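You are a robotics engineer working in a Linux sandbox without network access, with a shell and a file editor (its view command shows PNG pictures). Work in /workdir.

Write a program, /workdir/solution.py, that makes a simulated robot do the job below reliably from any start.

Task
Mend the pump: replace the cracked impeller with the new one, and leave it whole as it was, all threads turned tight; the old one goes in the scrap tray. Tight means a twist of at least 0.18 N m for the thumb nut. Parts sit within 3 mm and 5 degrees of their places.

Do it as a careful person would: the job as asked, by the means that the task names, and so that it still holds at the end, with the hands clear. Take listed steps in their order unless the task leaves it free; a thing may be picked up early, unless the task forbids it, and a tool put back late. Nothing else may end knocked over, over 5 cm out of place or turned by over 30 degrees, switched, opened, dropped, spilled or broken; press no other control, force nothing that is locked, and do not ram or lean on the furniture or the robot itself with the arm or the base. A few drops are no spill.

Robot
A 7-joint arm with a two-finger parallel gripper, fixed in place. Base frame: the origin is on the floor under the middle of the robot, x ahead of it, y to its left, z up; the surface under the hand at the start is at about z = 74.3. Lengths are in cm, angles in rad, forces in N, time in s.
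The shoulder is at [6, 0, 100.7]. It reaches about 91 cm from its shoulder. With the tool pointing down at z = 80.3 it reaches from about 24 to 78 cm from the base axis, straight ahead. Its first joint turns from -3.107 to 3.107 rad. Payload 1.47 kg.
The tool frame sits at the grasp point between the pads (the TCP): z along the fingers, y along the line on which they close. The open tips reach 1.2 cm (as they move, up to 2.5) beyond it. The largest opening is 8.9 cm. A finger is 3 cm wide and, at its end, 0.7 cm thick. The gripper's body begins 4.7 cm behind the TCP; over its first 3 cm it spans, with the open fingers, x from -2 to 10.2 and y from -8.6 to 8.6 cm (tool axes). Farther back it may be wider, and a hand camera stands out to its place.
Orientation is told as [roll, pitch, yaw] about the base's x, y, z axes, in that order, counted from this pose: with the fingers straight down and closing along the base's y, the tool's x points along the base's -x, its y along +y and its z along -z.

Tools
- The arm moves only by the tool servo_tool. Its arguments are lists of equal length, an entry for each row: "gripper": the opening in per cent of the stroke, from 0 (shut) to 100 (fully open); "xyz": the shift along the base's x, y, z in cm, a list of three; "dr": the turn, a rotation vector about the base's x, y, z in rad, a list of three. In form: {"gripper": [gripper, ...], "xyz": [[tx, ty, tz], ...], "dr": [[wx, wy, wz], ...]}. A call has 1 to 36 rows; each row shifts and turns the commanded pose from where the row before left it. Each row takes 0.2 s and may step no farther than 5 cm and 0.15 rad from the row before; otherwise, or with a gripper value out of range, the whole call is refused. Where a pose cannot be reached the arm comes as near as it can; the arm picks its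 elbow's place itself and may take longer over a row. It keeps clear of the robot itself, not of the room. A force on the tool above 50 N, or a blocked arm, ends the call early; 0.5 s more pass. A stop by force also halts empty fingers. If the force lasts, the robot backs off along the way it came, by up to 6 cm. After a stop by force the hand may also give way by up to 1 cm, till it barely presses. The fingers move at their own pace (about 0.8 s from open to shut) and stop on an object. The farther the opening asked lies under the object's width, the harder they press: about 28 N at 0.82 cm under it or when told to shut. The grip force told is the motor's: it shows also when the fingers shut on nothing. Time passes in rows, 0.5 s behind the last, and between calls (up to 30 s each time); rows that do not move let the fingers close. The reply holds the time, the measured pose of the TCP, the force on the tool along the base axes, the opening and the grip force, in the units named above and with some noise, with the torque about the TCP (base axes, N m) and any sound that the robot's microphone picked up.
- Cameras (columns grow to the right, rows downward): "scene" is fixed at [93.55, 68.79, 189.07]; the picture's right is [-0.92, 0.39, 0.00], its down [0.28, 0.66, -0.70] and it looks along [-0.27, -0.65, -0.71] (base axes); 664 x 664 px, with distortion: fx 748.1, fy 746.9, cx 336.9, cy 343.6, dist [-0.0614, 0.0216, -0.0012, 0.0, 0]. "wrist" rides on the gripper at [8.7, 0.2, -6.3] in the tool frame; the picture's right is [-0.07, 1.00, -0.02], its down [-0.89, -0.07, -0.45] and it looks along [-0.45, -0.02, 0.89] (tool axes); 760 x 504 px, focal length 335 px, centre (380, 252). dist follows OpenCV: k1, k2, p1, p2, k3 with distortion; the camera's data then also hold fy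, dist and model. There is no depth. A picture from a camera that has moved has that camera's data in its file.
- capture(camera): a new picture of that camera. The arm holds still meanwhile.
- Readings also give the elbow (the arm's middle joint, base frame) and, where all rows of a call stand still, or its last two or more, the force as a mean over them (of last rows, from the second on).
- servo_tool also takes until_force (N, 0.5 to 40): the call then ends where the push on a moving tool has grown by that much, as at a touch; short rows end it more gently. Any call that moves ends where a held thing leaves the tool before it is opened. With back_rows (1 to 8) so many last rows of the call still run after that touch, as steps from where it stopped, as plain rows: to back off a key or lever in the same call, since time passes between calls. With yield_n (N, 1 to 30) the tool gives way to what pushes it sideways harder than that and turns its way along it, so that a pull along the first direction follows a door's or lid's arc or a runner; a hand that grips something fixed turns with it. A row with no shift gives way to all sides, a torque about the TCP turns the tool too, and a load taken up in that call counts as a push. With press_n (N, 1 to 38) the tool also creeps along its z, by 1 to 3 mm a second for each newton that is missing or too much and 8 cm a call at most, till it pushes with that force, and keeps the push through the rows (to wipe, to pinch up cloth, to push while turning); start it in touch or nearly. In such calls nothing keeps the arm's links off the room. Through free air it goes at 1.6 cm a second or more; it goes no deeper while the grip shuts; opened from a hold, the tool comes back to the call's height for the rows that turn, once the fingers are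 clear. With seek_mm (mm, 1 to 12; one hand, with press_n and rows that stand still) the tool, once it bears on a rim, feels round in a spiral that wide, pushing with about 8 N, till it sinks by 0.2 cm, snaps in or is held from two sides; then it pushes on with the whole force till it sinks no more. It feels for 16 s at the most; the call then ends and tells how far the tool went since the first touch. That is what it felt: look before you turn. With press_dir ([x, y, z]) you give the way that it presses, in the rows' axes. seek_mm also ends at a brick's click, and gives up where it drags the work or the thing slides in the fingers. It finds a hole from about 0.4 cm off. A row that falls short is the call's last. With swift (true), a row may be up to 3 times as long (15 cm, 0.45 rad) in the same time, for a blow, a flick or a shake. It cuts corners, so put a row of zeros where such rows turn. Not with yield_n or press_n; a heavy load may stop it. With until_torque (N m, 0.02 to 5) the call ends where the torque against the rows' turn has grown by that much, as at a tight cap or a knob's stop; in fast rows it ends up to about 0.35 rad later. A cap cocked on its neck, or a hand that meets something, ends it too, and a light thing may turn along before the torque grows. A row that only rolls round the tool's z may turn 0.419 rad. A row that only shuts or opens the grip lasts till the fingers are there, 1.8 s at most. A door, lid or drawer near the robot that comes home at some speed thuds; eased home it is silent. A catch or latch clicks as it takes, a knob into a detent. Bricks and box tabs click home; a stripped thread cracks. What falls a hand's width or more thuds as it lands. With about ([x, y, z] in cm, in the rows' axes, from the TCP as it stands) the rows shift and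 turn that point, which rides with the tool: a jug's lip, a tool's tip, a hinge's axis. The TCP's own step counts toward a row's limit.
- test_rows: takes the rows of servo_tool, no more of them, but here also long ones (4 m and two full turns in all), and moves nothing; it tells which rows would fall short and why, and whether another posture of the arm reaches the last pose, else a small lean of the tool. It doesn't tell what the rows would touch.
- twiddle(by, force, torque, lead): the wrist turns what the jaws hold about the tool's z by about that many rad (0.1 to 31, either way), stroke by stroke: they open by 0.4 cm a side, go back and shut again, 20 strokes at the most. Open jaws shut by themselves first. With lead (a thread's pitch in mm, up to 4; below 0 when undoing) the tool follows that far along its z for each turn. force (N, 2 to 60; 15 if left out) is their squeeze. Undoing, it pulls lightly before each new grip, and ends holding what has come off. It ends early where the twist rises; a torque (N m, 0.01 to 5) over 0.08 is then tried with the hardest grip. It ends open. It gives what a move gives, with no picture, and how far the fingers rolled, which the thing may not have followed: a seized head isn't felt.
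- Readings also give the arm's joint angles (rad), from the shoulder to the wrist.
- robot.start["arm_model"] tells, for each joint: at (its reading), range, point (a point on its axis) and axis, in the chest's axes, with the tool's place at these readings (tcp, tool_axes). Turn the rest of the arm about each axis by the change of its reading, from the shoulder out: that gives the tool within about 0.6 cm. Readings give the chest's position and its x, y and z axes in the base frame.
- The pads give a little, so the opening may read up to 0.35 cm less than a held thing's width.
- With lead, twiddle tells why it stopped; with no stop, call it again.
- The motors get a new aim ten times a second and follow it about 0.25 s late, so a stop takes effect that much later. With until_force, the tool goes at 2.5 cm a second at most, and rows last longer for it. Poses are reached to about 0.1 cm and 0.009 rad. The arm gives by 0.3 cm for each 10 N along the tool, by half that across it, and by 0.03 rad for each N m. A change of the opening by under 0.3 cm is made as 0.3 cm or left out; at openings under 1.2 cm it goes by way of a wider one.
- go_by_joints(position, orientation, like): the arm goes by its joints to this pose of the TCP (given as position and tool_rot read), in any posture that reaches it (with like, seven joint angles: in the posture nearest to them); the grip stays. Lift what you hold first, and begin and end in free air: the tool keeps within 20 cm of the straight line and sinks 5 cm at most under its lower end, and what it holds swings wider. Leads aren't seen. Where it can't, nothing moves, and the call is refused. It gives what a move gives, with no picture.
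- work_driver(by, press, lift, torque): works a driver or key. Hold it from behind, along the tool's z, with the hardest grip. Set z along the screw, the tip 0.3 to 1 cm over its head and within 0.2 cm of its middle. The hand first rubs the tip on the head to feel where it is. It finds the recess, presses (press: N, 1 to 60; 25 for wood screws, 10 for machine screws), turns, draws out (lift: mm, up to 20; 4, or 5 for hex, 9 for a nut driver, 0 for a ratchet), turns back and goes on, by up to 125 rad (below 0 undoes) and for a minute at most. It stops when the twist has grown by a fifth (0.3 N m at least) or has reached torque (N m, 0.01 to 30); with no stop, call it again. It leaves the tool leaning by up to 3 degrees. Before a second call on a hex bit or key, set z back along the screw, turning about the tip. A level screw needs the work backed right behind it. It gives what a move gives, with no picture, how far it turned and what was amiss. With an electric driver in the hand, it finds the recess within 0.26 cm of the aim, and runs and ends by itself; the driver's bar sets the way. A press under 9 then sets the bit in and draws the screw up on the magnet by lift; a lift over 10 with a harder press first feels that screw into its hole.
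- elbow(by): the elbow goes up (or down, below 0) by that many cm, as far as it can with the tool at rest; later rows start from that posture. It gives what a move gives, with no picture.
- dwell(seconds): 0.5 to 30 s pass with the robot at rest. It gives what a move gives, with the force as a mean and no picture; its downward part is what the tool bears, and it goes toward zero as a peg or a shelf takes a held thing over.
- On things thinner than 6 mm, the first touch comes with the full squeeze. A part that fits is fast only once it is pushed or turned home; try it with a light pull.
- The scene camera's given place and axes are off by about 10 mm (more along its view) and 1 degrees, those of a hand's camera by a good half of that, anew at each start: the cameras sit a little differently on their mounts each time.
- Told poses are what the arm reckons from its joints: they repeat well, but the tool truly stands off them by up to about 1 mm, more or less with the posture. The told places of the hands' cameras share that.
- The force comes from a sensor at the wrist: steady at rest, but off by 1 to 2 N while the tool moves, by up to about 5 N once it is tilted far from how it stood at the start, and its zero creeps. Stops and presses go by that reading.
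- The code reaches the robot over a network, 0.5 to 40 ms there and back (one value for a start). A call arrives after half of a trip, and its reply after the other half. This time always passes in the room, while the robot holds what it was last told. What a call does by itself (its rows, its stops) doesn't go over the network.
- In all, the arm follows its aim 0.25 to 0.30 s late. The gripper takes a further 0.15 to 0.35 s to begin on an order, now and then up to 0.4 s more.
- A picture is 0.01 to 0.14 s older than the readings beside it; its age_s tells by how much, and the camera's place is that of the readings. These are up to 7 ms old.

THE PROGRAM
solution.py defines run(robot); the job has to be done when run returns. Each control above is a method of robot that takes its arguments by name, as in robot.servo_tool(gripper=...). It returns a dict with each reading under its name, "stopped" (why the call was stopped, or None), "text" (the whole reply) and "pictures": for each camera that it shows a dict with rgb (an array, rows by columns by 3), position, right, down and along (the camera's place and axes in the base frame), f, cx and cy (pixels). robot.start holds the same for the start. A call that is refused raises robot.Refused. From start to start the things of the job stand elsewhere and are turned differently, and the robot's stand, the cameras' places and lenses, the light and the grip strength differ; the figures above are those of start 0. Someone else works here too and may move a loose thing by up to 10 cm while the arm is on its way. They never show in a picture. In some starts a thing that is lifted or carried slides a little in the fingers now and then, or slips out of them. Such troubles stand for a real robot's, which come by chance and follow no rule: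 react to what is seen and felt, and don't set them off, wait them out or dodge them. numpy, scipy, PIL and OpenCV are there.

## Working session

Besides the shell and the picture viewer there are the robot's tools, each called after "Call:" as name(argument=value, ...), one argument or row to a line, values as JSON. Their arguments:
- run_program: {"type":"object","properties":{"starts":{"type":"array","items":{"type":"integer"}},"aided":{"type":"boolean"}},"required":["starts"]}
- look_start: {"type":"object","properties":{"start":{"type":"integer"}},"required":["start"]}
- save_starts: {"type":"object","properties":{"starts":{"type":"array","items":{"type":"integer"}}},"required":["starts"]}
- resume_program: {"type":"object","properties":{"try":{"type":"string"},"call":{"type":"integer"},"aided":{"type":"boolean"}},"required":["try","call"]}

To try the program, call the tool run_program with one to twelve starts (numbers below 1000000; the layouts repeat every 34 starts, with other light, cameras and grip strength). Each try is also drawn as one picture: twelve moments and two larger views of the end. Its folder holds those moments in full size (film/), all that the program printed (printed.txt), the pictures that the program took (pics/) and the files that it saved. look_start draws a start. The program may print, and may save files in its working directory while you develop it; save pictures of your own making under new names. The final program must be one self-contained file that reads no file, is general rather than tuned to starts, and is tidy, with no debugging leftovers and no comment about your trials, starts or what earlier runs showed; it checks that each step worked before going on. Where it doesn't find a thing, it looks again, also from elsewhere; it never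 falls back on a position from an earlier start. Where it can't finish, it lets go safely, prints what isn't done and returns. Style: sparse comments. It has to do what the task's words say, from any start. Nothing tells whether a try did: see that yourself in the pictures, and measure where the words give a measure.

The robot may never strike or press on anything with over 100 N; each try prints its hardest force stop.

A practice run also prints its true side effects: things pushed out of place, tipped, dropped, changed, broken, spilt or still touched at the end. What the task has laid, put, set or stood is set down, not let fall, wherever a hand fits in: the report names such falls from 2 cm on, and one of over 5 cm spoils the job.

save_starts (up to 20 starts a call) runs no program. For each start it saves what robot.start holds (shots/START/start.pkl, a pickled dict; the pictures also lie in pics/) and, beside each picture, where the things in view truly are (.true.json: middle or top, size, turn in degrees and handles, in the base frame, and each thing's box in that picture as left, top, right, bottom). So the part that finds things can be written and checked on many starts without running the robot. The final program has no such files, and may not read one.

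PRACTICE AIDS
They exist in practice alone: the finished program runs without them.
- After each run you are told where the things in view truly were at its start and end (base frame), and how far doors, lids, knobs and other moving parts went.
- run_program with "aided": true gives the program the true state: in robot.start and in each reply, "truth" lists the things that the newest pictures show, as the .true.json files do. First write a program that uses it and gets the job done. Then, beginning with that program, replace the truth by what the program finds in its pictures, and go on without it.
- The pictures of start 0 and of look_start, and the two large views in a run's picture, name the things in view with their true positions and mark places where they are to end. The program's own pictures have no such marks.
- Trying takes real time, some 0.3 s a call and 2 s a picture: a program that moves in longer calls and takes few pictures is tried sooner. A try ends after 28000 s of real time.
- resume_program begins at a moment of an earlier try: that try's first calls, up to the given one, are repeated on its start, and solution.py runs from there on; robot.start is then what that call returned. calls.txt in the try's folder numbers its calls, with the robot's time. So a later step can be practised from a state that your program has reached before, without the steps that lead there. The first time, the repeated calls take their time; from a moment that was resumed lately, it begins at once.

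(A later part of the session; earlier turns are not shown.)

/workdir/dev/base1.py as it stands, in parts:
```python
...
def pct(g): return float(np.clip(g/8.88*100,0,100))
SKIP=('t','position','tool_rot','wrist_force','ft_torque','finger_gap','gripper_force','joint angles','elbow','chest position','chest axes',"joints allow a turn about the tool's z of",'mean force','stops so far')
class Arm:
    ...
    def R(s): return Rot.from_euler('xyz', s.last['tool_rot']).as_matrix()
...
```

View /workdir/v/a.png

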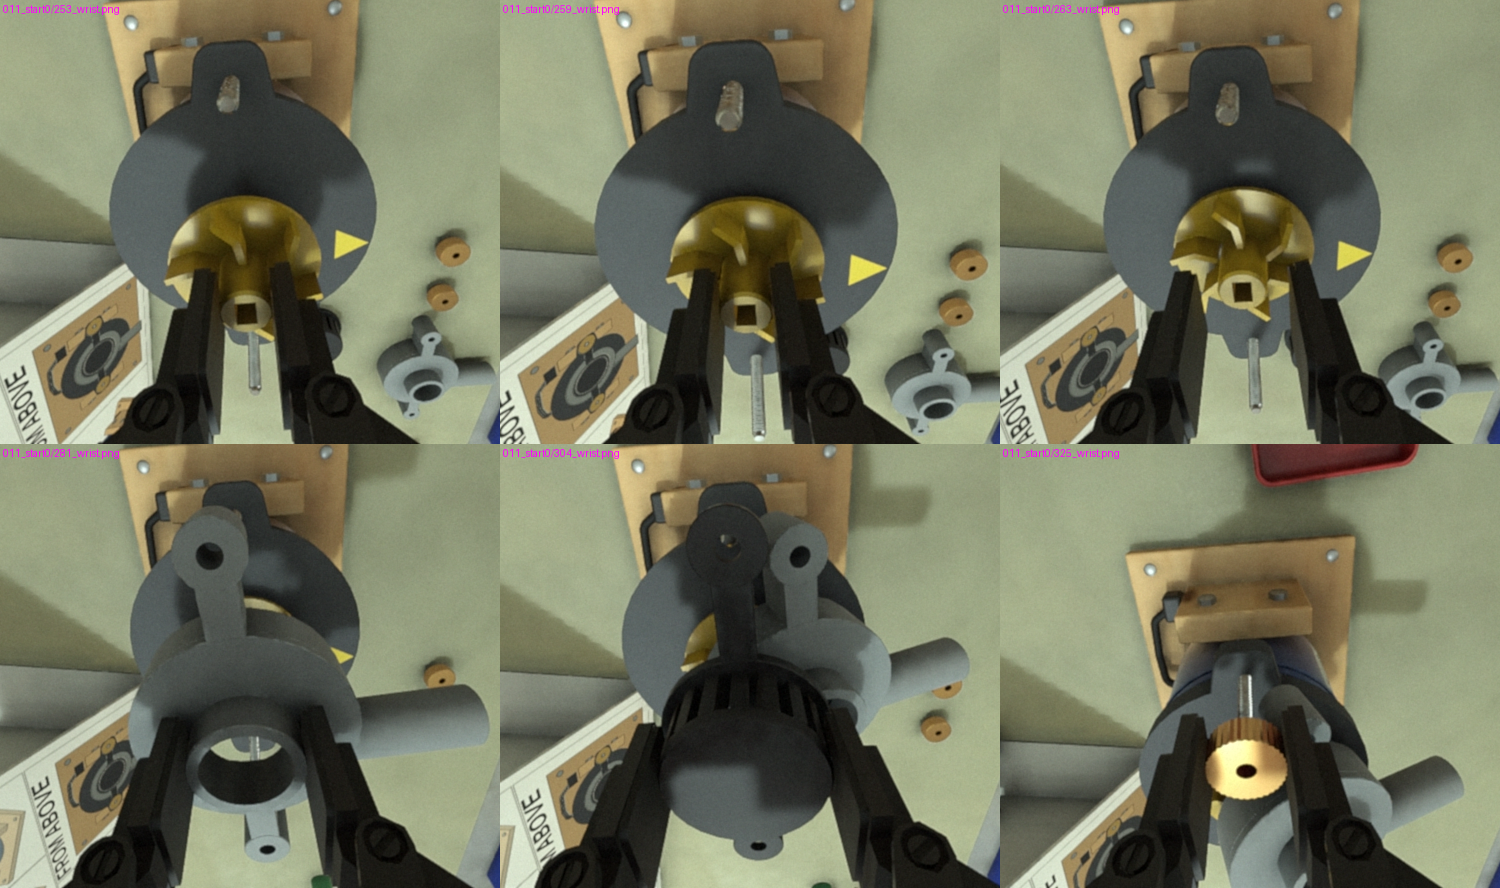

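```bash
cd /workdir; mkdir -p src; cat > src/p1_shapes.py <<'EOF'
"""Mends the pump: strips it, changes the impeller and builds it up again."""
import cv2
import numpy as np
from scipy.spatial.transform import Rotation

UP = np.array([0.0, 0.0, 1.0])
TOOL_DOWN = np.diag([-1.0, 1.0, -1.0])
STROKE = 8.88


def turn(vector):
    return Rotation.from_rotvec(vector).as_matrix()


def yaw_matrix(yaw):
    return turn(UP * yaw)


def heading(yaw):
    return np.array([np.cos(yaw), np.sin(yaw), 0.0])


def wrap(angle, period=2 * np.pi):
    return (angle + period / 2) % period - period / 2


def unit(v):
    return v / np.maximum(np.linalg.norm(v, axis=-1, keepdims=True), 1e-9)


def at_height(point, z):
    return np.array([point[0], point[1], z], float)


def flat_distance(a, b):
    return float(np.hypot(a[0] - b[0], a[1] - b[1]))


def finger_reach(gap):
    """How far the fingertips stand beyond the TCP at this opening."""
    return float(np.interp(gap, [0, 1.8, 2.7, 4.0, 5.3, 7.1, 8.9],
                           [2.35, 2.44, 2.44, 2.33, 2.15, 1.76, 1.15]))


class Pose:
    def __init__(self, position, rotation=0.0, scale=1.0):
        self.p = np.array(position, float)
        self.R = yaw_matrix(rotation) if np.isscalar(rotation) else np.array(rotation, float)
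        self.scale = scale

    @property
    def yaw(self):
        return float(np.arctan2(self.R[1, 0] - self.R[0, 1], self.R[0, 0] + self.R[1, 1]))

    @property
    def tilt(self):
        return float(np.arccos(np.clip(self.R[2, 2], -1, 1)))

    def to_world(self, points):
        return self.p + self.scale * np.asarray(points, float) @ self.R.T

    def to_local(self, points):
        return (np.asarray(points, float) - self.p) @ self.R / self.scale

    def compose(self, other):
        return Pose(self.to_world(other.p), self.R @ other.R, self.scale * other.scale)

    def inverse(self):
        return Pose(self.to_local(np.zeros(3)), self.R.T, 1 / self.scale)

    def nudged(self, step):
        """Shifted (0:3), turned (3:6) in its own axes, and scaled (6)."""
        return Pose(self.p + self.R @ step[:3], self.R @ turn(step[3:6]), self.scale * (1 + step[6]))


# ---------------------------------------------------------------- shapes

class Shape:
    """Sample points on a thing's edges, and the solids that may hide them."""

    def __init__(self, spacing=0.25):
        self.spacing = spacing
        self.rows = np.zeros((0, 8))  # point, tangent, radius of a round outline, coaxial flag
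        self.cylinders, self.boxes = [], []

    def _add(self, points, tangents, radius=0.0, coaxial=False):
        extra = np.tile([radius, float(coaxial)], (len(points), 1))
        self.rows = np.vstack([self.rows, np.hstack([points, tangents, extra])])

    def ring(self, x, z, r, y=0.0):
        count = 4 * max(4, round(1.5 * np.sqrt(r) / self.spacing))
        a = (np.arange(count) + 0.5) * 2 * np.pi / count
        self._add(np.c_[x + r * np.cos(a), y + r * np.sin(a), np.full(count, z)],
                  np.c_[-np.sin(a), np.cos(a), np.zeros(count)], coaxial=x == 0 and y == 0)

    def line(self, a, b, count, radius=0.0):
        a, b = np.array(a, float), np.array(b, float)
        t = (np.arange(count)[:, None] + 1) / (count + 1)
        self._add(a + t * (b - a), np.tile(unit(b - a), (count, 1)), radius)

    def outline(self, corners, z, count):
        for a, b in zip(corners, np.roll(corners, 1, axis=0)):
            self.line([*a, z], [*b, z], count)

    def rod(self, a, b, r, count):
        self.line(a, b, count, r)
        self.line(a, b, count, -r)

    def cylinder(self, x, r, low, high, foot=False):
        self.cylinders.append((x, r, low, high))
        self.ring(x, high, r)
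        if foot:
            self.ring(x, low, r)

    def box(self, low, high):
        self.boxes.append((np.array(low, float), np.array(high, float)))

    def include(self, other, x=0.0, z=0.0):
        shift = np.array([x, 0.0, z])
        rows = other.rows.copy()
        rows[:, :3] += shift
        rows[:, 7] *= x == 0
        self.rows = np.vstack([self.rows, rows])
        self.cylinders += [(cx + x, r, low + z, high + z) for cx, r, low, high in other.cylinders]
        self.boxes += [(low + shift, high + shift) for low, high in other.boxes]

    def hides(self, points, eye, slack=0.04):
        """Which points lie in or behind a solid, seen from eye (all in the shape's frame)."""
        d = eye - points
        d = np.where(np.abs(d) < 1e-9, 1e-9, d)
        hidden = np.zeros(len(points), bool)
        for x, r, low, high in self.cylinders:
            q = points[:, :2] - [x, 0.0]
            tz = np.sort([(low + slack - points[:, 2]) / d[:, 2], (high - slack - points[:, 2]) / d[:, 2]], 0)
            first, last = np.maximum(tz[0], 0), np.minimum(tz[1], 1)
            nearest = np.clip(-(q * d[:, :2]).sum(1) / (d[:, :2] ** 2).sum(1), first, last)
            hidden |= (first < last) & (np.linalg.norm(q + nearest[:, None] * d[:, :2], axis=1) < r - slack)
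        for low, high in self.boxes:
            t = np.sort([(low + slack - points) / d, (high - slack - points) / d], 0)
            hidden |= np.maximum(t[0].max(1), 0) < np.minimum(t[1].min(1), 1)
        return hidden

    def seen_from(self, eye):
        points, tangents = self.rows[:, :3], self.rows[:, 3:6]
        return points + self.rows[:, 6:7] * unit(np.cross(tangents, eye - points)), tangents


def rectangle(x, y):
    return np.array([[x, y], [-x, y], [-x, -y], [x, -y]])


EOF
cat > dev/dims.py <<'EOF'
D=dict(stud=6.4, nut_r=1.28, nut_h=1.6, nut_hole=0.3,
 cap_r=2.6, cap_h=2.66, flange_r=3.0, s_ear_r=1.1, s_ear_h=0.48, s_hole=0.36, s_arm=0.55, flange_h=0.48,
 body_r=4.0, body_h=2.28, neck_r=1.9, neck_in=1.45, neck_h=3.7, h_ear_r=1.0, h_hole=0.36, h_arm=0.6, spout_r=1.05, spout_z=1.15, spout_end=8.4,
 disc_r=2.9, disc_h=0.25, hub_r=0.9, hub_h=2.6, bore_x=0.45, bore_y=0.33, vane_h=1.7,
 va0=0.0, va1=0.05, va2=0.35, vr0=1.0, vr1=2.0, vr2=2.85, vane_t=0.12,
 plate_r=5.9, plate_z=12.15, board_x=9.5, board_y=7.5, board_z=1.2, screw_x=8.0, screw_y=6.0, lug_x=7.9, lug_y=1.3,
 stud_top=15.7, stud_r=0.29, imp_z=12.35, tri_in=4.1, tri_out=5.6, tri_w=0.8, blade_x=0.4, blade_y=0.28, blade_top=13.8, collar_r=0.7)
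def nut(d):
    s=Shape(); s.cylinder(0,d['nut_r'],0,d['nut_h'],foot=True); s.ring(0,d['nut_h'],d['nut_hole']); return s
def strainer(d):
    s=Shape(); s.cylinder(0,d['cap_r'],0,d['cap_h']); s.cylinder(0,d['flange_r'],0,d['flange_h'])
    for k in (-1,1):
        s.cylinder(k*d['stud'],d['s_ear_r'],0,d['s_ear_h']); s.ring(k*d['stud'],d['s_ear_h'],d['s_hole'])
        for y in (-1,1): s.line([k*3.0,y*d['s_arm'],d['s_ear_h']],[k*5.4,y*d['s_arm'],d['s_ear_h']],7)
    s.box([-6,-d['s_arm'],0],[6,d['s_arm'],d['s_ear_h']+0.1]); return s
def housing(d):
    s=Shape(); s.cylinder(0,d['body_r'],0,d['body_h'],foot=True); s.cylinder(0,d['neck_r'],0,d['neck_h']); s.ring(0,d['neck_h'],d['neck_in'])
    for k in (-1,1):
        s.cylinder(k*d['stud'],d['h_ear_r'],0,d['body_h'],foot=True); s.ring(k*d['stud'],d['body_h'],d['h_hole'])
        for y in (-1,1): s.line([k*4.0,y*d['h_arm'],d['body_h']],[k*5.6,y*d['h_arm'],d['body_h']],5)
        s.box([min(k*3.8,k*5.8),-d['h_arm'],0],[max(k*3.8,k*5.8),d['h_arm'],d['body_h']+0.1])
    s.rod([0,-4.2,d['spout_z']],[0,-d['spout_end'],d['spout_z']],d['spout_r'],10)
    s.box([-0.7,-d['spout_end'],0.4],[0.7,-3.8,d['body_h']+0.1]); return s
def impeller(d):
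    s=Shape(); s.cylinder(0,d['disc_r'],0,d['disc_h']); s.cylinder(0,d['hub_r'],0,d['hub_h'])
    s.outline(rectangle(d['bore_x'],d['bore_y']),d['hub_h'],4)
    for k in range(6):
        P=[d['vr%d'%i]*heading(k*np.pi/3+d['va%d'%i])+UP*d['vane_h'] for i in range(3)]
        for a,b in zip(P,P[1:]):
            n=np.cross(UP,unit(b-a))*d['vane_t']
            s.line(a+n,b+n,3); s.line(a-n,b-n,3)
    return s
def motor(d,bare=True):
    s=Shape(); s.cylinder(0,d['plate_r'],0,d['plate_z'])
    s.outline(rectangle(d['board_x'],d['board_y']),d['board_z'],20)
    for k in (-1,1):
        s.line([k*d['lug_x'],-0.9,d['plate_z']],[k*d['lug_x'],0.9,d['plate_z']],4)
        for y in (-1,1): s.line([k*6.0,y*d['lug_y'],d['plate_z']],[k*7.4,y*d['lug_y'],d['plate_z']],4)
        if bare: s.rod([k*d['stud'],0,d['plate_z']],[k*d['stud'],0,d['stud_top']],d['stud_r'],8); s.ring(k*d['stud'],d['stud_top'],d['stud_r'])
        s.box([min(k*5,k*d['lug_x']),-d['lug_y'],11.3],[max(k*5,k*d['lug_x']),d['lug_y'],d['plate_z']+0.1])
    if bare: s.outline(np.array([[0,-d['tri_out']],[d['tri_w'],-d['tri_in']],[-d['tri_w'],-d['tri_in']]]),d['plate_z'],5)
    return s
def pump(d,level):
    s=motor(d,level<2)
    if level==0: s.outline(rectangle(d['blade_x'],d['blade_y']),d['blade_top'],3); s.ring(0,d['imp_z'],d['collar_r'])
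    if level==1: s.include(impeller(d),z=d['imp_z'])
    if level>=2: s.include(housing(d),z=d['plate_z'])
    if level>=3: s.include(strainer(d),z=d['plate_z']+d['body_h'])
    if level>=4:
        for k in (-1,1): s.include(nut(d),k*d['stud'],d['plate_z']+d['body_h']+d['s_ear_h'])
    return s
EOF
cat > src/p3_vision.py <<'EOF'
# ---------------------------------------------------------------- pictures

def fingers_shape(gap):
    """The fingers and their links, generously, in the tool's frame."""
    shape, tip = Shape(), finger_reach(gap)
    for side in (-1, 1):
        for width, half, end in ((1.0, 1.7, tip + 0.2), (1.8, 1.8, tip - 1.6), (5.5, 2.2, tip - 3.6)):
            y = sorted([side * (gap / 2 - 0.1), side * (gap / 2 + width)])
            shape.box([-half, y[0], -7.0], [half, y[1], end])
    return shape


class View:
    """A picture with its camera, and the hand as it stood then."""

    def __init__(self, picture, tool=None, gap=STROKE, mount=None):
        self.rgb = np.asarray(picture["rgb"], np.uint8)
        self.told = Pose(picture["position"],
                         np.column_stack([picture[k] for k in ("right", "down", "along")]))
        self.focal = np.array([picture["f"], picture.get("fy", picture["f"])], float)
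        self.centre = np.array([picture["cx"], picture["cy"]], float) - 0.5
        self.lens = np.array(picture.get("dist", np.zeros(5)), float)
        self.size = np.array(self.rgb.shape[1::-1])
        self.tool, self.gap = tool, gap
        self.mount = np.zeros(6) if mount is None else mount
        self.tone = np.log(cv2.GaussianBlur(self.rgb.astype(np.float32), (0, 0), 0.7) + 25)
        self.fields = {}

    def camera(self, mount=None):
        return self.told.nudged(np.r_[self.mount if mount is None else mount, 0])

    def project(self, points, camera=None):
        q = (camera or self.camera()).to_local(points)
        xy = q[..., :2] / np.maximum(q[..., 2:], 0.1)
        if self.lens.any():
            k1, k2, p1, p2, k3 = self.lens
            x, y = np.clip(xy[..., 0], -2, 2), np.clip(xy[..., 1], -2, 2)
            r2 = x * x + y * y
            k = 1 + r2 * (k1 + r2 * (k2 + r2 * k3))
            xy = np.stack([x * k + 2 * p1 * x * y + p2 * (r2 + 2 * x * x),
                           y * k + 2 * p2 * x * y + p1 * (r2 + 2 * y * y)], -1)
        return xy * self.focal + self.centre

    def shows(self, points, margin=3):
        """Which points are in the frame and not behind the fingers."""
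        px = self.project(points)
        inside = ((px > margin) & (px < self.size - 1 - margin)).all(-1)
        if self.tool is not None:
            eye = self.tool.to_local(self.camera().p)
            inside &= ~fingers_shape(self.gap).hides(self.tool.to_local(points), eye)
        return inside

    def sample(self, image, px):
        px = px.astype(np.float32)
        return cv2.remap(image, px[..., 0], px[..., 1], cv2.INTER_LINEAR, borderMode=cv2.BORDER_REPLICATE)

    def edge_field(self, blur):
        """Edge direction as a double-angle vector, of length up to 1."""
        if blur not in self.fields:
            gx = cv2.Sobel(self.tone, cv2.CV_32F, 1, 0, scale=1 / 8)
            gy = cv2.Sobel(self.tone, cv2.CV_32F, 0, 1, scale=1 / 8)
            parts = np.dstack([(gx * gx - gy * gy).mean(2), (2 * gx * gy).mean(2), (gx * gx + gy * gy).mean(2)])
            parts = cv2.GaussianBlur(parts, (0, 0), blur)
            self.fields[blur] = parts[..., :2] / (parts[..., 2:] + 4 * np.median(parts[..., 2]) + 3e-5)
        return self.fields[blur]


class Edges:
    """The edge points of a shape that a view should show."""

    def __init__(self, view, shape, pose):
        eye = pose.to_local(view.camera().p)
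        points, tangents = shape.seen_from(eye)
        self.keep = ~shape.hides(points, eye) & view.shows(pose.to_world(points))
        self.view, self.points, self.tangents = view, points[self.keep], tangents[self.keep]
        self.px = view.project(pose.to_world(self.points))
        self.along = unit(view.project(pose.to_world(self.points + 0.02 * self.tangents)) - self.px)
        self.normal = self.along[:, ::-1] * [1, -1]

    def match(self, reach):
        """Offset to the likeliest picture edge across each point, and its clearness (0 to 1)."""
        if not len(self.px):
            return np.zeros(0), np.zeros(0)
        steps = np.arange(-np.ceil(reach) - 1.5, np.ceil(reach) + 1.6, 0.5)
        across = self.px[:, None] + steps[:, None] * self.normal[:, None]
        profile = np.mean([self.view.sample(self.view.tone, across + k * self.along[:, None])
                           for k in (-2, -1, 0, 1, 2)], 0)
        slope = np.sqrt(((profile[:, 2:] - profile[:, :-2]) ** 2).mean(2))
        left, middle, right = slope[:, :-2], slope[:, 1:-1], slope[:, 2:]
        offset = steps[2:-2] + 0.25 * (right - left) / np.maximum(2 * middle - left - right, 1e-6)
        clear = np.where((middle >= left) & (middle > right), middle ** 2 / (middle ** 2 + 0.02 ** 2), 0)
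        merit = clear * np.sqrt(middle) * np.exp(-0.5 * (offset / (0.6 * reach)) ** 2)
        best = np.arange(len(merit)), merit.argmax(1)
        return np.where(merit[best] > 0, offset[best], 0), np.where(merit[best] > 0, clear[best], 0)


def fit(views, shape, start, spread, reaches=(6, 4, 3, 2, 2), mount_spread=None):
    """Moves a shape onto the pictures' edges. spread: how far each of Pose.nudged's seven
    values may be off. With mount_spread, the views' shared camera mount is fitted too."""
    spread = np.r_[spread, np.zeros(6) if mount_spread is None else mount_spread]
    free = np.flatnonzero(spread)
    x = np.r_[np.zeros(7), views[0].mount]
    for reach in reaches:
        pose = start.nudged(x)
        normal, gradient = np.diag(spread[free] ** -2.0), -x[free] / spread[free] ** 2
        for view in views:
            edges = Edges(view, shape, pose)
            offset, clear = edges.match(reach)
            columns = []
            for i in free:
                y = x + 1e-4 * (np.arange(13) == i)
                moved = view.project(start.nudged(y).to_world(edges.points), view.camera(y[7:] if i > 6 else None))
                columns.append(((moved - edges.px) * edges.normal).sum(1) / 1e-4)
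            jacobian = np.column_stack(columns)
            weight = clear / (1 + (offset / (0.35 * reach)) ** 2)
            normal = normal + jacobian.T @ (jacobian * weight[:, None])
            gradient = gradient + jacobian.T @ (offset * weight)
        x[free] += np.linalg.solve(normal, gradient)
        if mount_spread is not None:
            views[0].mount[:] = x[7:]
    return start.nudged(x)


def agreement(views, shape, pose):
    """The share of a shape's visible edge points that lie on an edge of the pictures."""
    marks = []
    for view in views:
        offset, clear = Edges(view, shape, pose).match(2)
        marks += list(clear * np.exp(-0.5 * (offset / 0.9) ** 2))
    return float(np.sum(marks) / max(len(marks), 0.3 * len(shape.rows)))


EOF
cat > dev/tools.py <<'EOF'
import json,glob,sys,os,pickle
from PIL import Image
def loadpic(path):
    d=json.load(open(path[:-4]+'.json')); d['rgb']=np.array(Image.open(path).convert('RGB')); return d
def draw(view,shape,pose,sc=2,crop=True,img=None,pad=15):
    e=Edges(view,shape,pose); off,cl=e.match(2)
    im=cv2.resize(view.rgb,None,fx=sc,fy=sc,interpolation=cv2.INTER_CUBIC) if img is None else img
    for p,o,c in zip(e.px,off,cl):
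        good=c*np.exp(-0.5*(o/0.9)**2)
        q=np.round((p+0.5)*sc-0.5).astype(int); cv2.circle(im,tuple(int(x) for x in q),1,(0,255,0) if good>0.5 else (255,0,0),-1)
    if crop and len(e.px):
        lo=np.maximum(e.px.min(0)-pad,0)*sc; hi=(e.px.max(0)+pad)*sc
        im=im[int(lo[1]):int(hi[1]),int(lo[0]):int(hi[0])]
    return im
def sheet(ims,out,cols=3,cell=600,labels=None):
    W=np.zeros((cell*((len(ims)+cols-1)//cols),cell*cols,3),np.uint8)
    for i,im in enumerate(ims):
        k=cell/max(im.shape[:2]); im=cv2.resize(im,(max(1,int(im.shape[1]*k)),max(1,int(im.shape[0]*k))),interpolation=cv2.INTER_AREA if k<1 else cv2.INTER_CUBIC)
        if labels: cv2.putText(im,str(labels[i]),(3,14),0,0.5,(255,0,255),1)
        W[(i//cols)*cell:(i//cols)*cell+im.shape[0],(i%cols)*cell:(i%cols)*cell+im.shape[1]]=im
    Image.fromarray(W).save(out)
EOF
cat > dev/m0.py <<'EOF'
for f in ('src/p1_shapes.py','src/p3_vision.py','dev/dims.py','dev/tools.py'): exec(open(f).read())
# tool pose from the told camera
p0=pickle.load(open('shots/0/start.pkl','rb'))['pictures']['wrist']
cam0=Pose(p0['position'],np.column_stack([p0[k] for k in ('right','down','along')]))
T0=Pose([35.91,-23.28,114.12],TOOL_DOWN); cam2tool=cam0.inverse().compose(T0)
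mount=np.zeros(6)
def V(run,n,gap):
    v=View(loadpic(f'runs/{run:03d}_start0/pics/{n:03d}_wrist.png'),mount=mount); v.tool=v.told.compose(cam2tool); v.gap=gap; return v
S=1.053
P=Pose([60.03,-29.77,74.3],np.radians(-133.5),S)
EOF
cat > dev/m1.py <<'EOF'
exec(open('dev/m0.py').read())
vs=[V(4,n,8.88) for n in (5,8,11,13,17,19,23,25)]
sh=pump(D,4)
print(agreement(vs,sh,P))
P1=fit(vs,sh,P,[1,1,0,0,0,0.1,0],reaches=(20,16,12,10,8,6,6,4,4,3,3,2,2),mount_spread=[.6]*3+[.012]*3)
print(P1.p,np.degrees(P1.yaw),mount,agreement(vs,sh,P1))
np.save('dev/mount0.npy',mount)
sheet([draw(vs[i],sh,P1) for i in (0,3,5,6)],'v/a.png',2,800)
EOF
python3 dev/m1.py
```

```text
0.21889450820366751
[ 60.05879887 -29.66982226  74.3       ] -133.22186380112055 [ 0.612526   -0.37575392 -0.13146276 -0.02593409 -0.00335592  0.00257758] 0.46936343684828413
```

View /workdir/v/a.png

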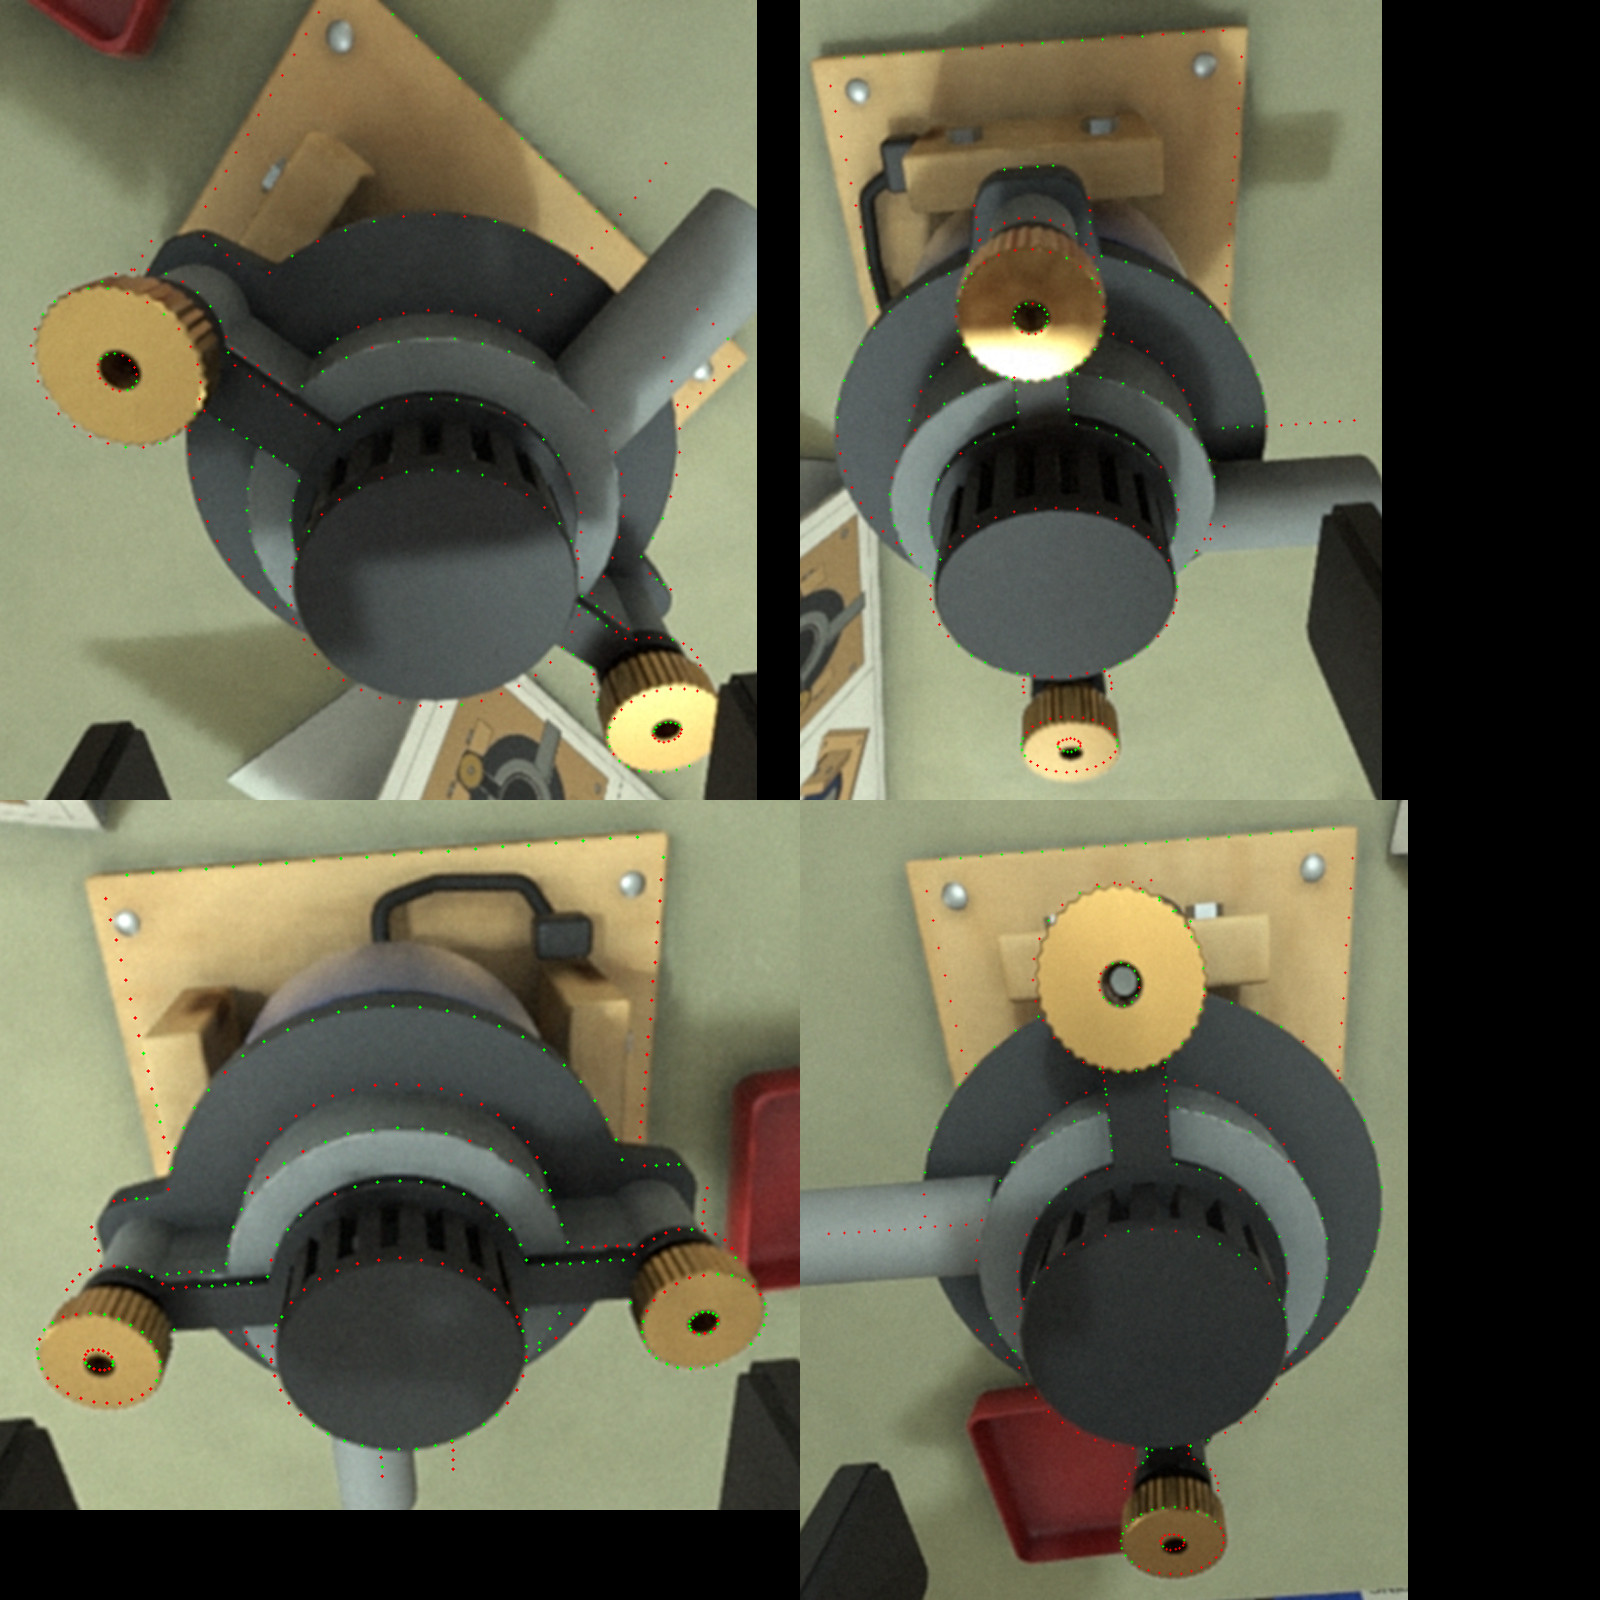

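```bash
cd /workdir; python3 - <<'EOF'
import re
s=open('dev/dims.py').read()
s=s.replace("s=Shape(); s.cylinder(0,d['plate_r'],0,d['plate_z'])","s=Shape(); s.cylinder(0,d['plate_r'],d['plate_low'],d['plate_z'],foot=True); s.cylinders.append((0,5.3,0,11.5))")
s=s.replace("plate_r=5.9,","plate_r=5.9, plate_low=11.35,").replace("spout_z=1.15","spout_z=2.3").replace("board_x=9.5, board_y=7.5","board_x=10.0, board_y=8.0").replace("lug_x=7.9, lug_y=1.3","lug_x=7.7, lug_y=1.35")
s=s.replace("s.box([-0.7,-d['spout_end'],0.4],[0.7,-3.8,d['body_h']+0.1])","s.box([-0.9,-d['spout_end'],d['spout_z']-0.7],[0.9,-3.6,d['spout_z']+0.7])")
open('dev/dims.py','w').write(s)
EOF
cat > dev/ba.py <<'EOF'
exec(open('dev/m0.py').read())
mount[:]=np.load('dev/mount0.npy')
def ring(self, x, z, r, y=0.0):
    count=40; a = (np.arange(count) + 0.5) * 2 * np.pi / count
    self._add(np.c_[x + r * np.cos(a), y + r * np.sin(a), np.full(count, z)], np.c_[-np.sin(a), np.cos(a), np.zeros(count)], coaxial=x == 0 and y == 0)
Shape.ring=ring
if os.path.exists('dev/D.json'): D.update(json.load(open('dev/D.json')))
builders={'p%d'%k:(lambda d,k=k:pump(d,k)) for k in range(5)}; builders.update(nut=nut,strainer=strainer,housing=housing,impeller=impeller)
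r=np.radians
poses={'P':Pose([60.06,-29.7,74.3],r(-133.2)),'imp':Pose([24.9,-33.9,74.3],r(53)),'nut':Pose([58.3,-3.85,74.3]),'st':Pose([70.8,-9.6,74.3],r(-133)),'ho':Pose([66.69,3.7,74.3],r(-137)),
 'sth':Pose([60.1,-29.8,95.6],r(-133)),'hoh':Pose([60.0,-29.8,94.05],r(-133.6)),'old':Pose([41.5,-40.6,74.7],r(-133))}
spread={'P':[1,1,0,0,0,.1],'imp':[1,1,.1,0,0,.1],'nut':[1,1,.1,0,0,0],'st':[1,1,.1,0,0,.1],'ho':[1,1,.1,0,0,.1],'sth':[.3,.3,.1,.01,.01,.1],'hoh':[.3,.3,.1,.01,.01,.1],'old':[1,1,.1,0,0,.1]}
obs=[(V(4,n,8.88),'p4','P') for n in (2,5,8,11,13,17,19,23,25)]+[(V(4,n,8.88),'impeller','imp') for n in (31,33)]
obs+=[(V(9,n,8.88),'p3','P') for n in (147,149)]+[(V(9,n,8.88),'p2','P') for n in (171,173,175)]
obs+=[(V(9,157,5.45),'strainer','sth'),(V(9,165,6.67),'strainer','st'),(V(9,167,6.67),'strainer','st'),(V(9,141,4.47),'nut','nut'),(V(9,143,4.47),'nut','nut')]
obs+=[(V(10,188,4),'housing','hoh'),(V(10,196,5.33),'housing','ho'),(V(10,198,5.33),'housing','ho'),(V(10,228,3.55),'impeller','old')]
obs+=[(V(10,n,4.45),'p1','P') for n in (202,204,206)]+[(V(10,n,8.88),'p0','P') for n in (234,236,238,240)]
keys=[k for k in D if k not in ('stud','screw_x','screw_y','vr0','vr1','vr2','spout_end')]
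pk=list(poses); nd=len(keys)
sig=np.r_[[.6]*3+[.02]*3,0.05,1e-3 if len(sys.argv)>1 else 1e-6,[0.5]*nd,np.concatenate([np.array(spread[k])+1e-7 for k in pk])]
x=np.zeros(len(sig)); x[:6]=mount; f0=obs[0][0].focal.copy()
def state(x):
    d=dict(D); d.update({k:D[k]+x[8+i] for i,k in enumerate(keys)})
    ps={}
    for i,k in enumerate(pk):
        p=poses[k].nudged(np.r_[x[8+nd+6*i:8+nd+6*i+6],0]); p.scale=S*(1+x[6]); ps[k]=p
    for v,_,_ in obs: v.focal=f0*(1+10*x[7])
    return {k:b(d) for k,b in builders.items()},ps,d
for reach in (10,8,6,6,5,4,4,3,3,2,2,2):
    mount[:]=x[:6]; shp,ps,d=state(x)
    E=[Edges(v,shp[s],ps[p]) for v,s,p in obs]; M=[e.match(reach) for e in E]
    off=np.concatenate([m[0] for m in M]); cl=np.concatenate([m[1] for m in M]); J=[]
    for i in range(len(x)):
        y=x.copy(); y[i]+=1e-4; s2,p2,_=state(y); col=[]
        for (v,s,p),e in zip(obs,E):
            cam=v.camera(y[:6]); pts=s2[s].seen_from(p2[p].to_local(cam.p))[0][e.keep]
            col.append(((v.project(p2[p].to_world(pts),cam)-e.px)*e.normal).sum(1)/1e-4)
        J.append(np.concatenate(col))
    J=np.array(J).T; w=cl/(1+(off/(0.35*reach))**2)
    H=J.T@(J*w[:,None])+np.diag(sig**-2.); x+=np.linalg.solve(H,J.T@(off*w)-x/sig**2)
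    print(reach,np.mean(cl*np.exp(-0.5*(off/0.9)**2)).round(3),end='; ')
mount[:]=x[:6]; shp,ps,d=state(x); sd=np.sqrt(np.diag(np.linalg.inv(H)))
print('\nmount',mount.round(4),'scale',S*(1+x[6]),'f',10*x[7])
print({k:(round(d[k],3)) for i,k in enumerate(keys)})
for k in pk: print(k,ps[k].p.round(2),np.degrees(ps[k].yaw).round(1),np.degrees(ps[k].tilt).round(1),end=' | ')
print([round(agreement([v],shp[s],ps[p]),2) for v,s,p in obs])
json.dump(d,open('dev/D.json','w')); np.save('dev/mount0.npy',mount)
ims=[draw(v,shp[s],ps[p],3) for v,s,p in obs]
sheet([ims[i] for i in (5,9,13,15,16,21,25,30,20)],'v/a.png',3,620)
EOF
rm -f dev/D.json; time python3 dev/ba.py
```

```text
10 0.336; 8 0.521; 6 0.63; 6 0.654; 5 0.668; 4 0.682; 4 0.685; 3 0.692; 3 0.695; 2 0.698; 2 0.699; 2 0.7; 
mount [ 5.58e-01  4.69e-02 -2.61e-01  4.00e-04  2.20e-03  1.40e-02] scale 1.0467322444597134 f -1.1034622176135928e-07
{'nut_r': np.float64(1.283), 'nut_h': np.float64(1.641), 'nut_hole': np.float64(0.271), 'cap_r': np.float64(2.502), 'cap_h': np.float64(2.715), 'flange_r': np.float64(3.012), 's_ear_r': np.float64(1.087), 's_ear_h': np.float64(0.493), 's_hole': np.float64(0.333), 's_arm': np.float64(0.593), 'flange_h': np.float64(0.217), 'body_r': np.float64(4.007), 'body_h': np.float64(2.304), 'neck_r': np.float64(1.893), 'neck_in': np.float64(1.463), 'neck_h': np.float64(3.717), 'h_ear_r': np.float64(1.003), 'h_hole': np.float64(0.316), 'h_arm': np.float64(0.608), 'spout_r': np.float64(0.924), 'spout_z': np.float64(2.446), 'disc_r': np.float64(2.922), 'disc_h': np.float64(0.229), 'hub_r': np.float64(0.915), 'hub_h': np.float64(2.476), 'bore_x': np.float64(0.461), 'bore_y': np.float64(0.312), 'vane_h': np.float64(1.444), 'va0': np.float64(-0.029), 'va1': np.float64(0.089), 'va2': np.float64(0.333),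 'vane_t': np.float64(0.136), 'plate_r': np.float64(5.995), 'plate_low': np.float64(11.078), 'plate_z': np.float64(12.22), 'board_x': np.float64(10.003), 'board_y': np.float64(7.992), 'board_z': np.float64(1.11), 'lug_x': np.float64(7.794), 'lug_y': np.float64(1.419), 'stud_top': np.float64(15.808), 'stud_r': np.float64(0.215), 'imp_z': np.float64(12.467), 'tri_in': np.float64(4.197), 'tri_out': np.float64(6.371), 'tri_w': np.float64(0.65), 'blade_x': np.float64(0.336), 'blade_y': np.float64(0.198), 'blade_top': np.float64(14.067), 'collar_r': np.float64(0.724)}
P [ 60.06 -29.7   74.3 ] -133.5 0.0 | imp [ 24.89 -33.81  74.33] 52.9 0.0 | nut [58.32 -3.77 74.25] 0.0 0.0 | st [70.74 -9.59 74.31] -133.6 0.0 | ho [66.7   3.74 74.26] -136.7 0.0 | sth [ 60.04 -29.76  95.63] -133.6 0.0 | hoh [ 60.03 -29.75  94.11] -133.6 0.2 | old [ 41.51 -40.53  74.7 ] -133.4 0.0 | [0.74, 0.68, 0.74, 0.7, 0.6, 0.75, 0.75, 0.68, 0.58, 0.8, 0.72, 0.69, 0.73, 0.62, 0.69, 0.69, 0.69, 0.74, 0.78, 0.82, 0.67, 0.71, 0.73, 0.71, 0.79, 0.79, 0.67, 0.71, 0.67, 0.63, 0.73, 0.63]
real	0m16.184s
user	0m17.322s
sys	0m0.512s
```

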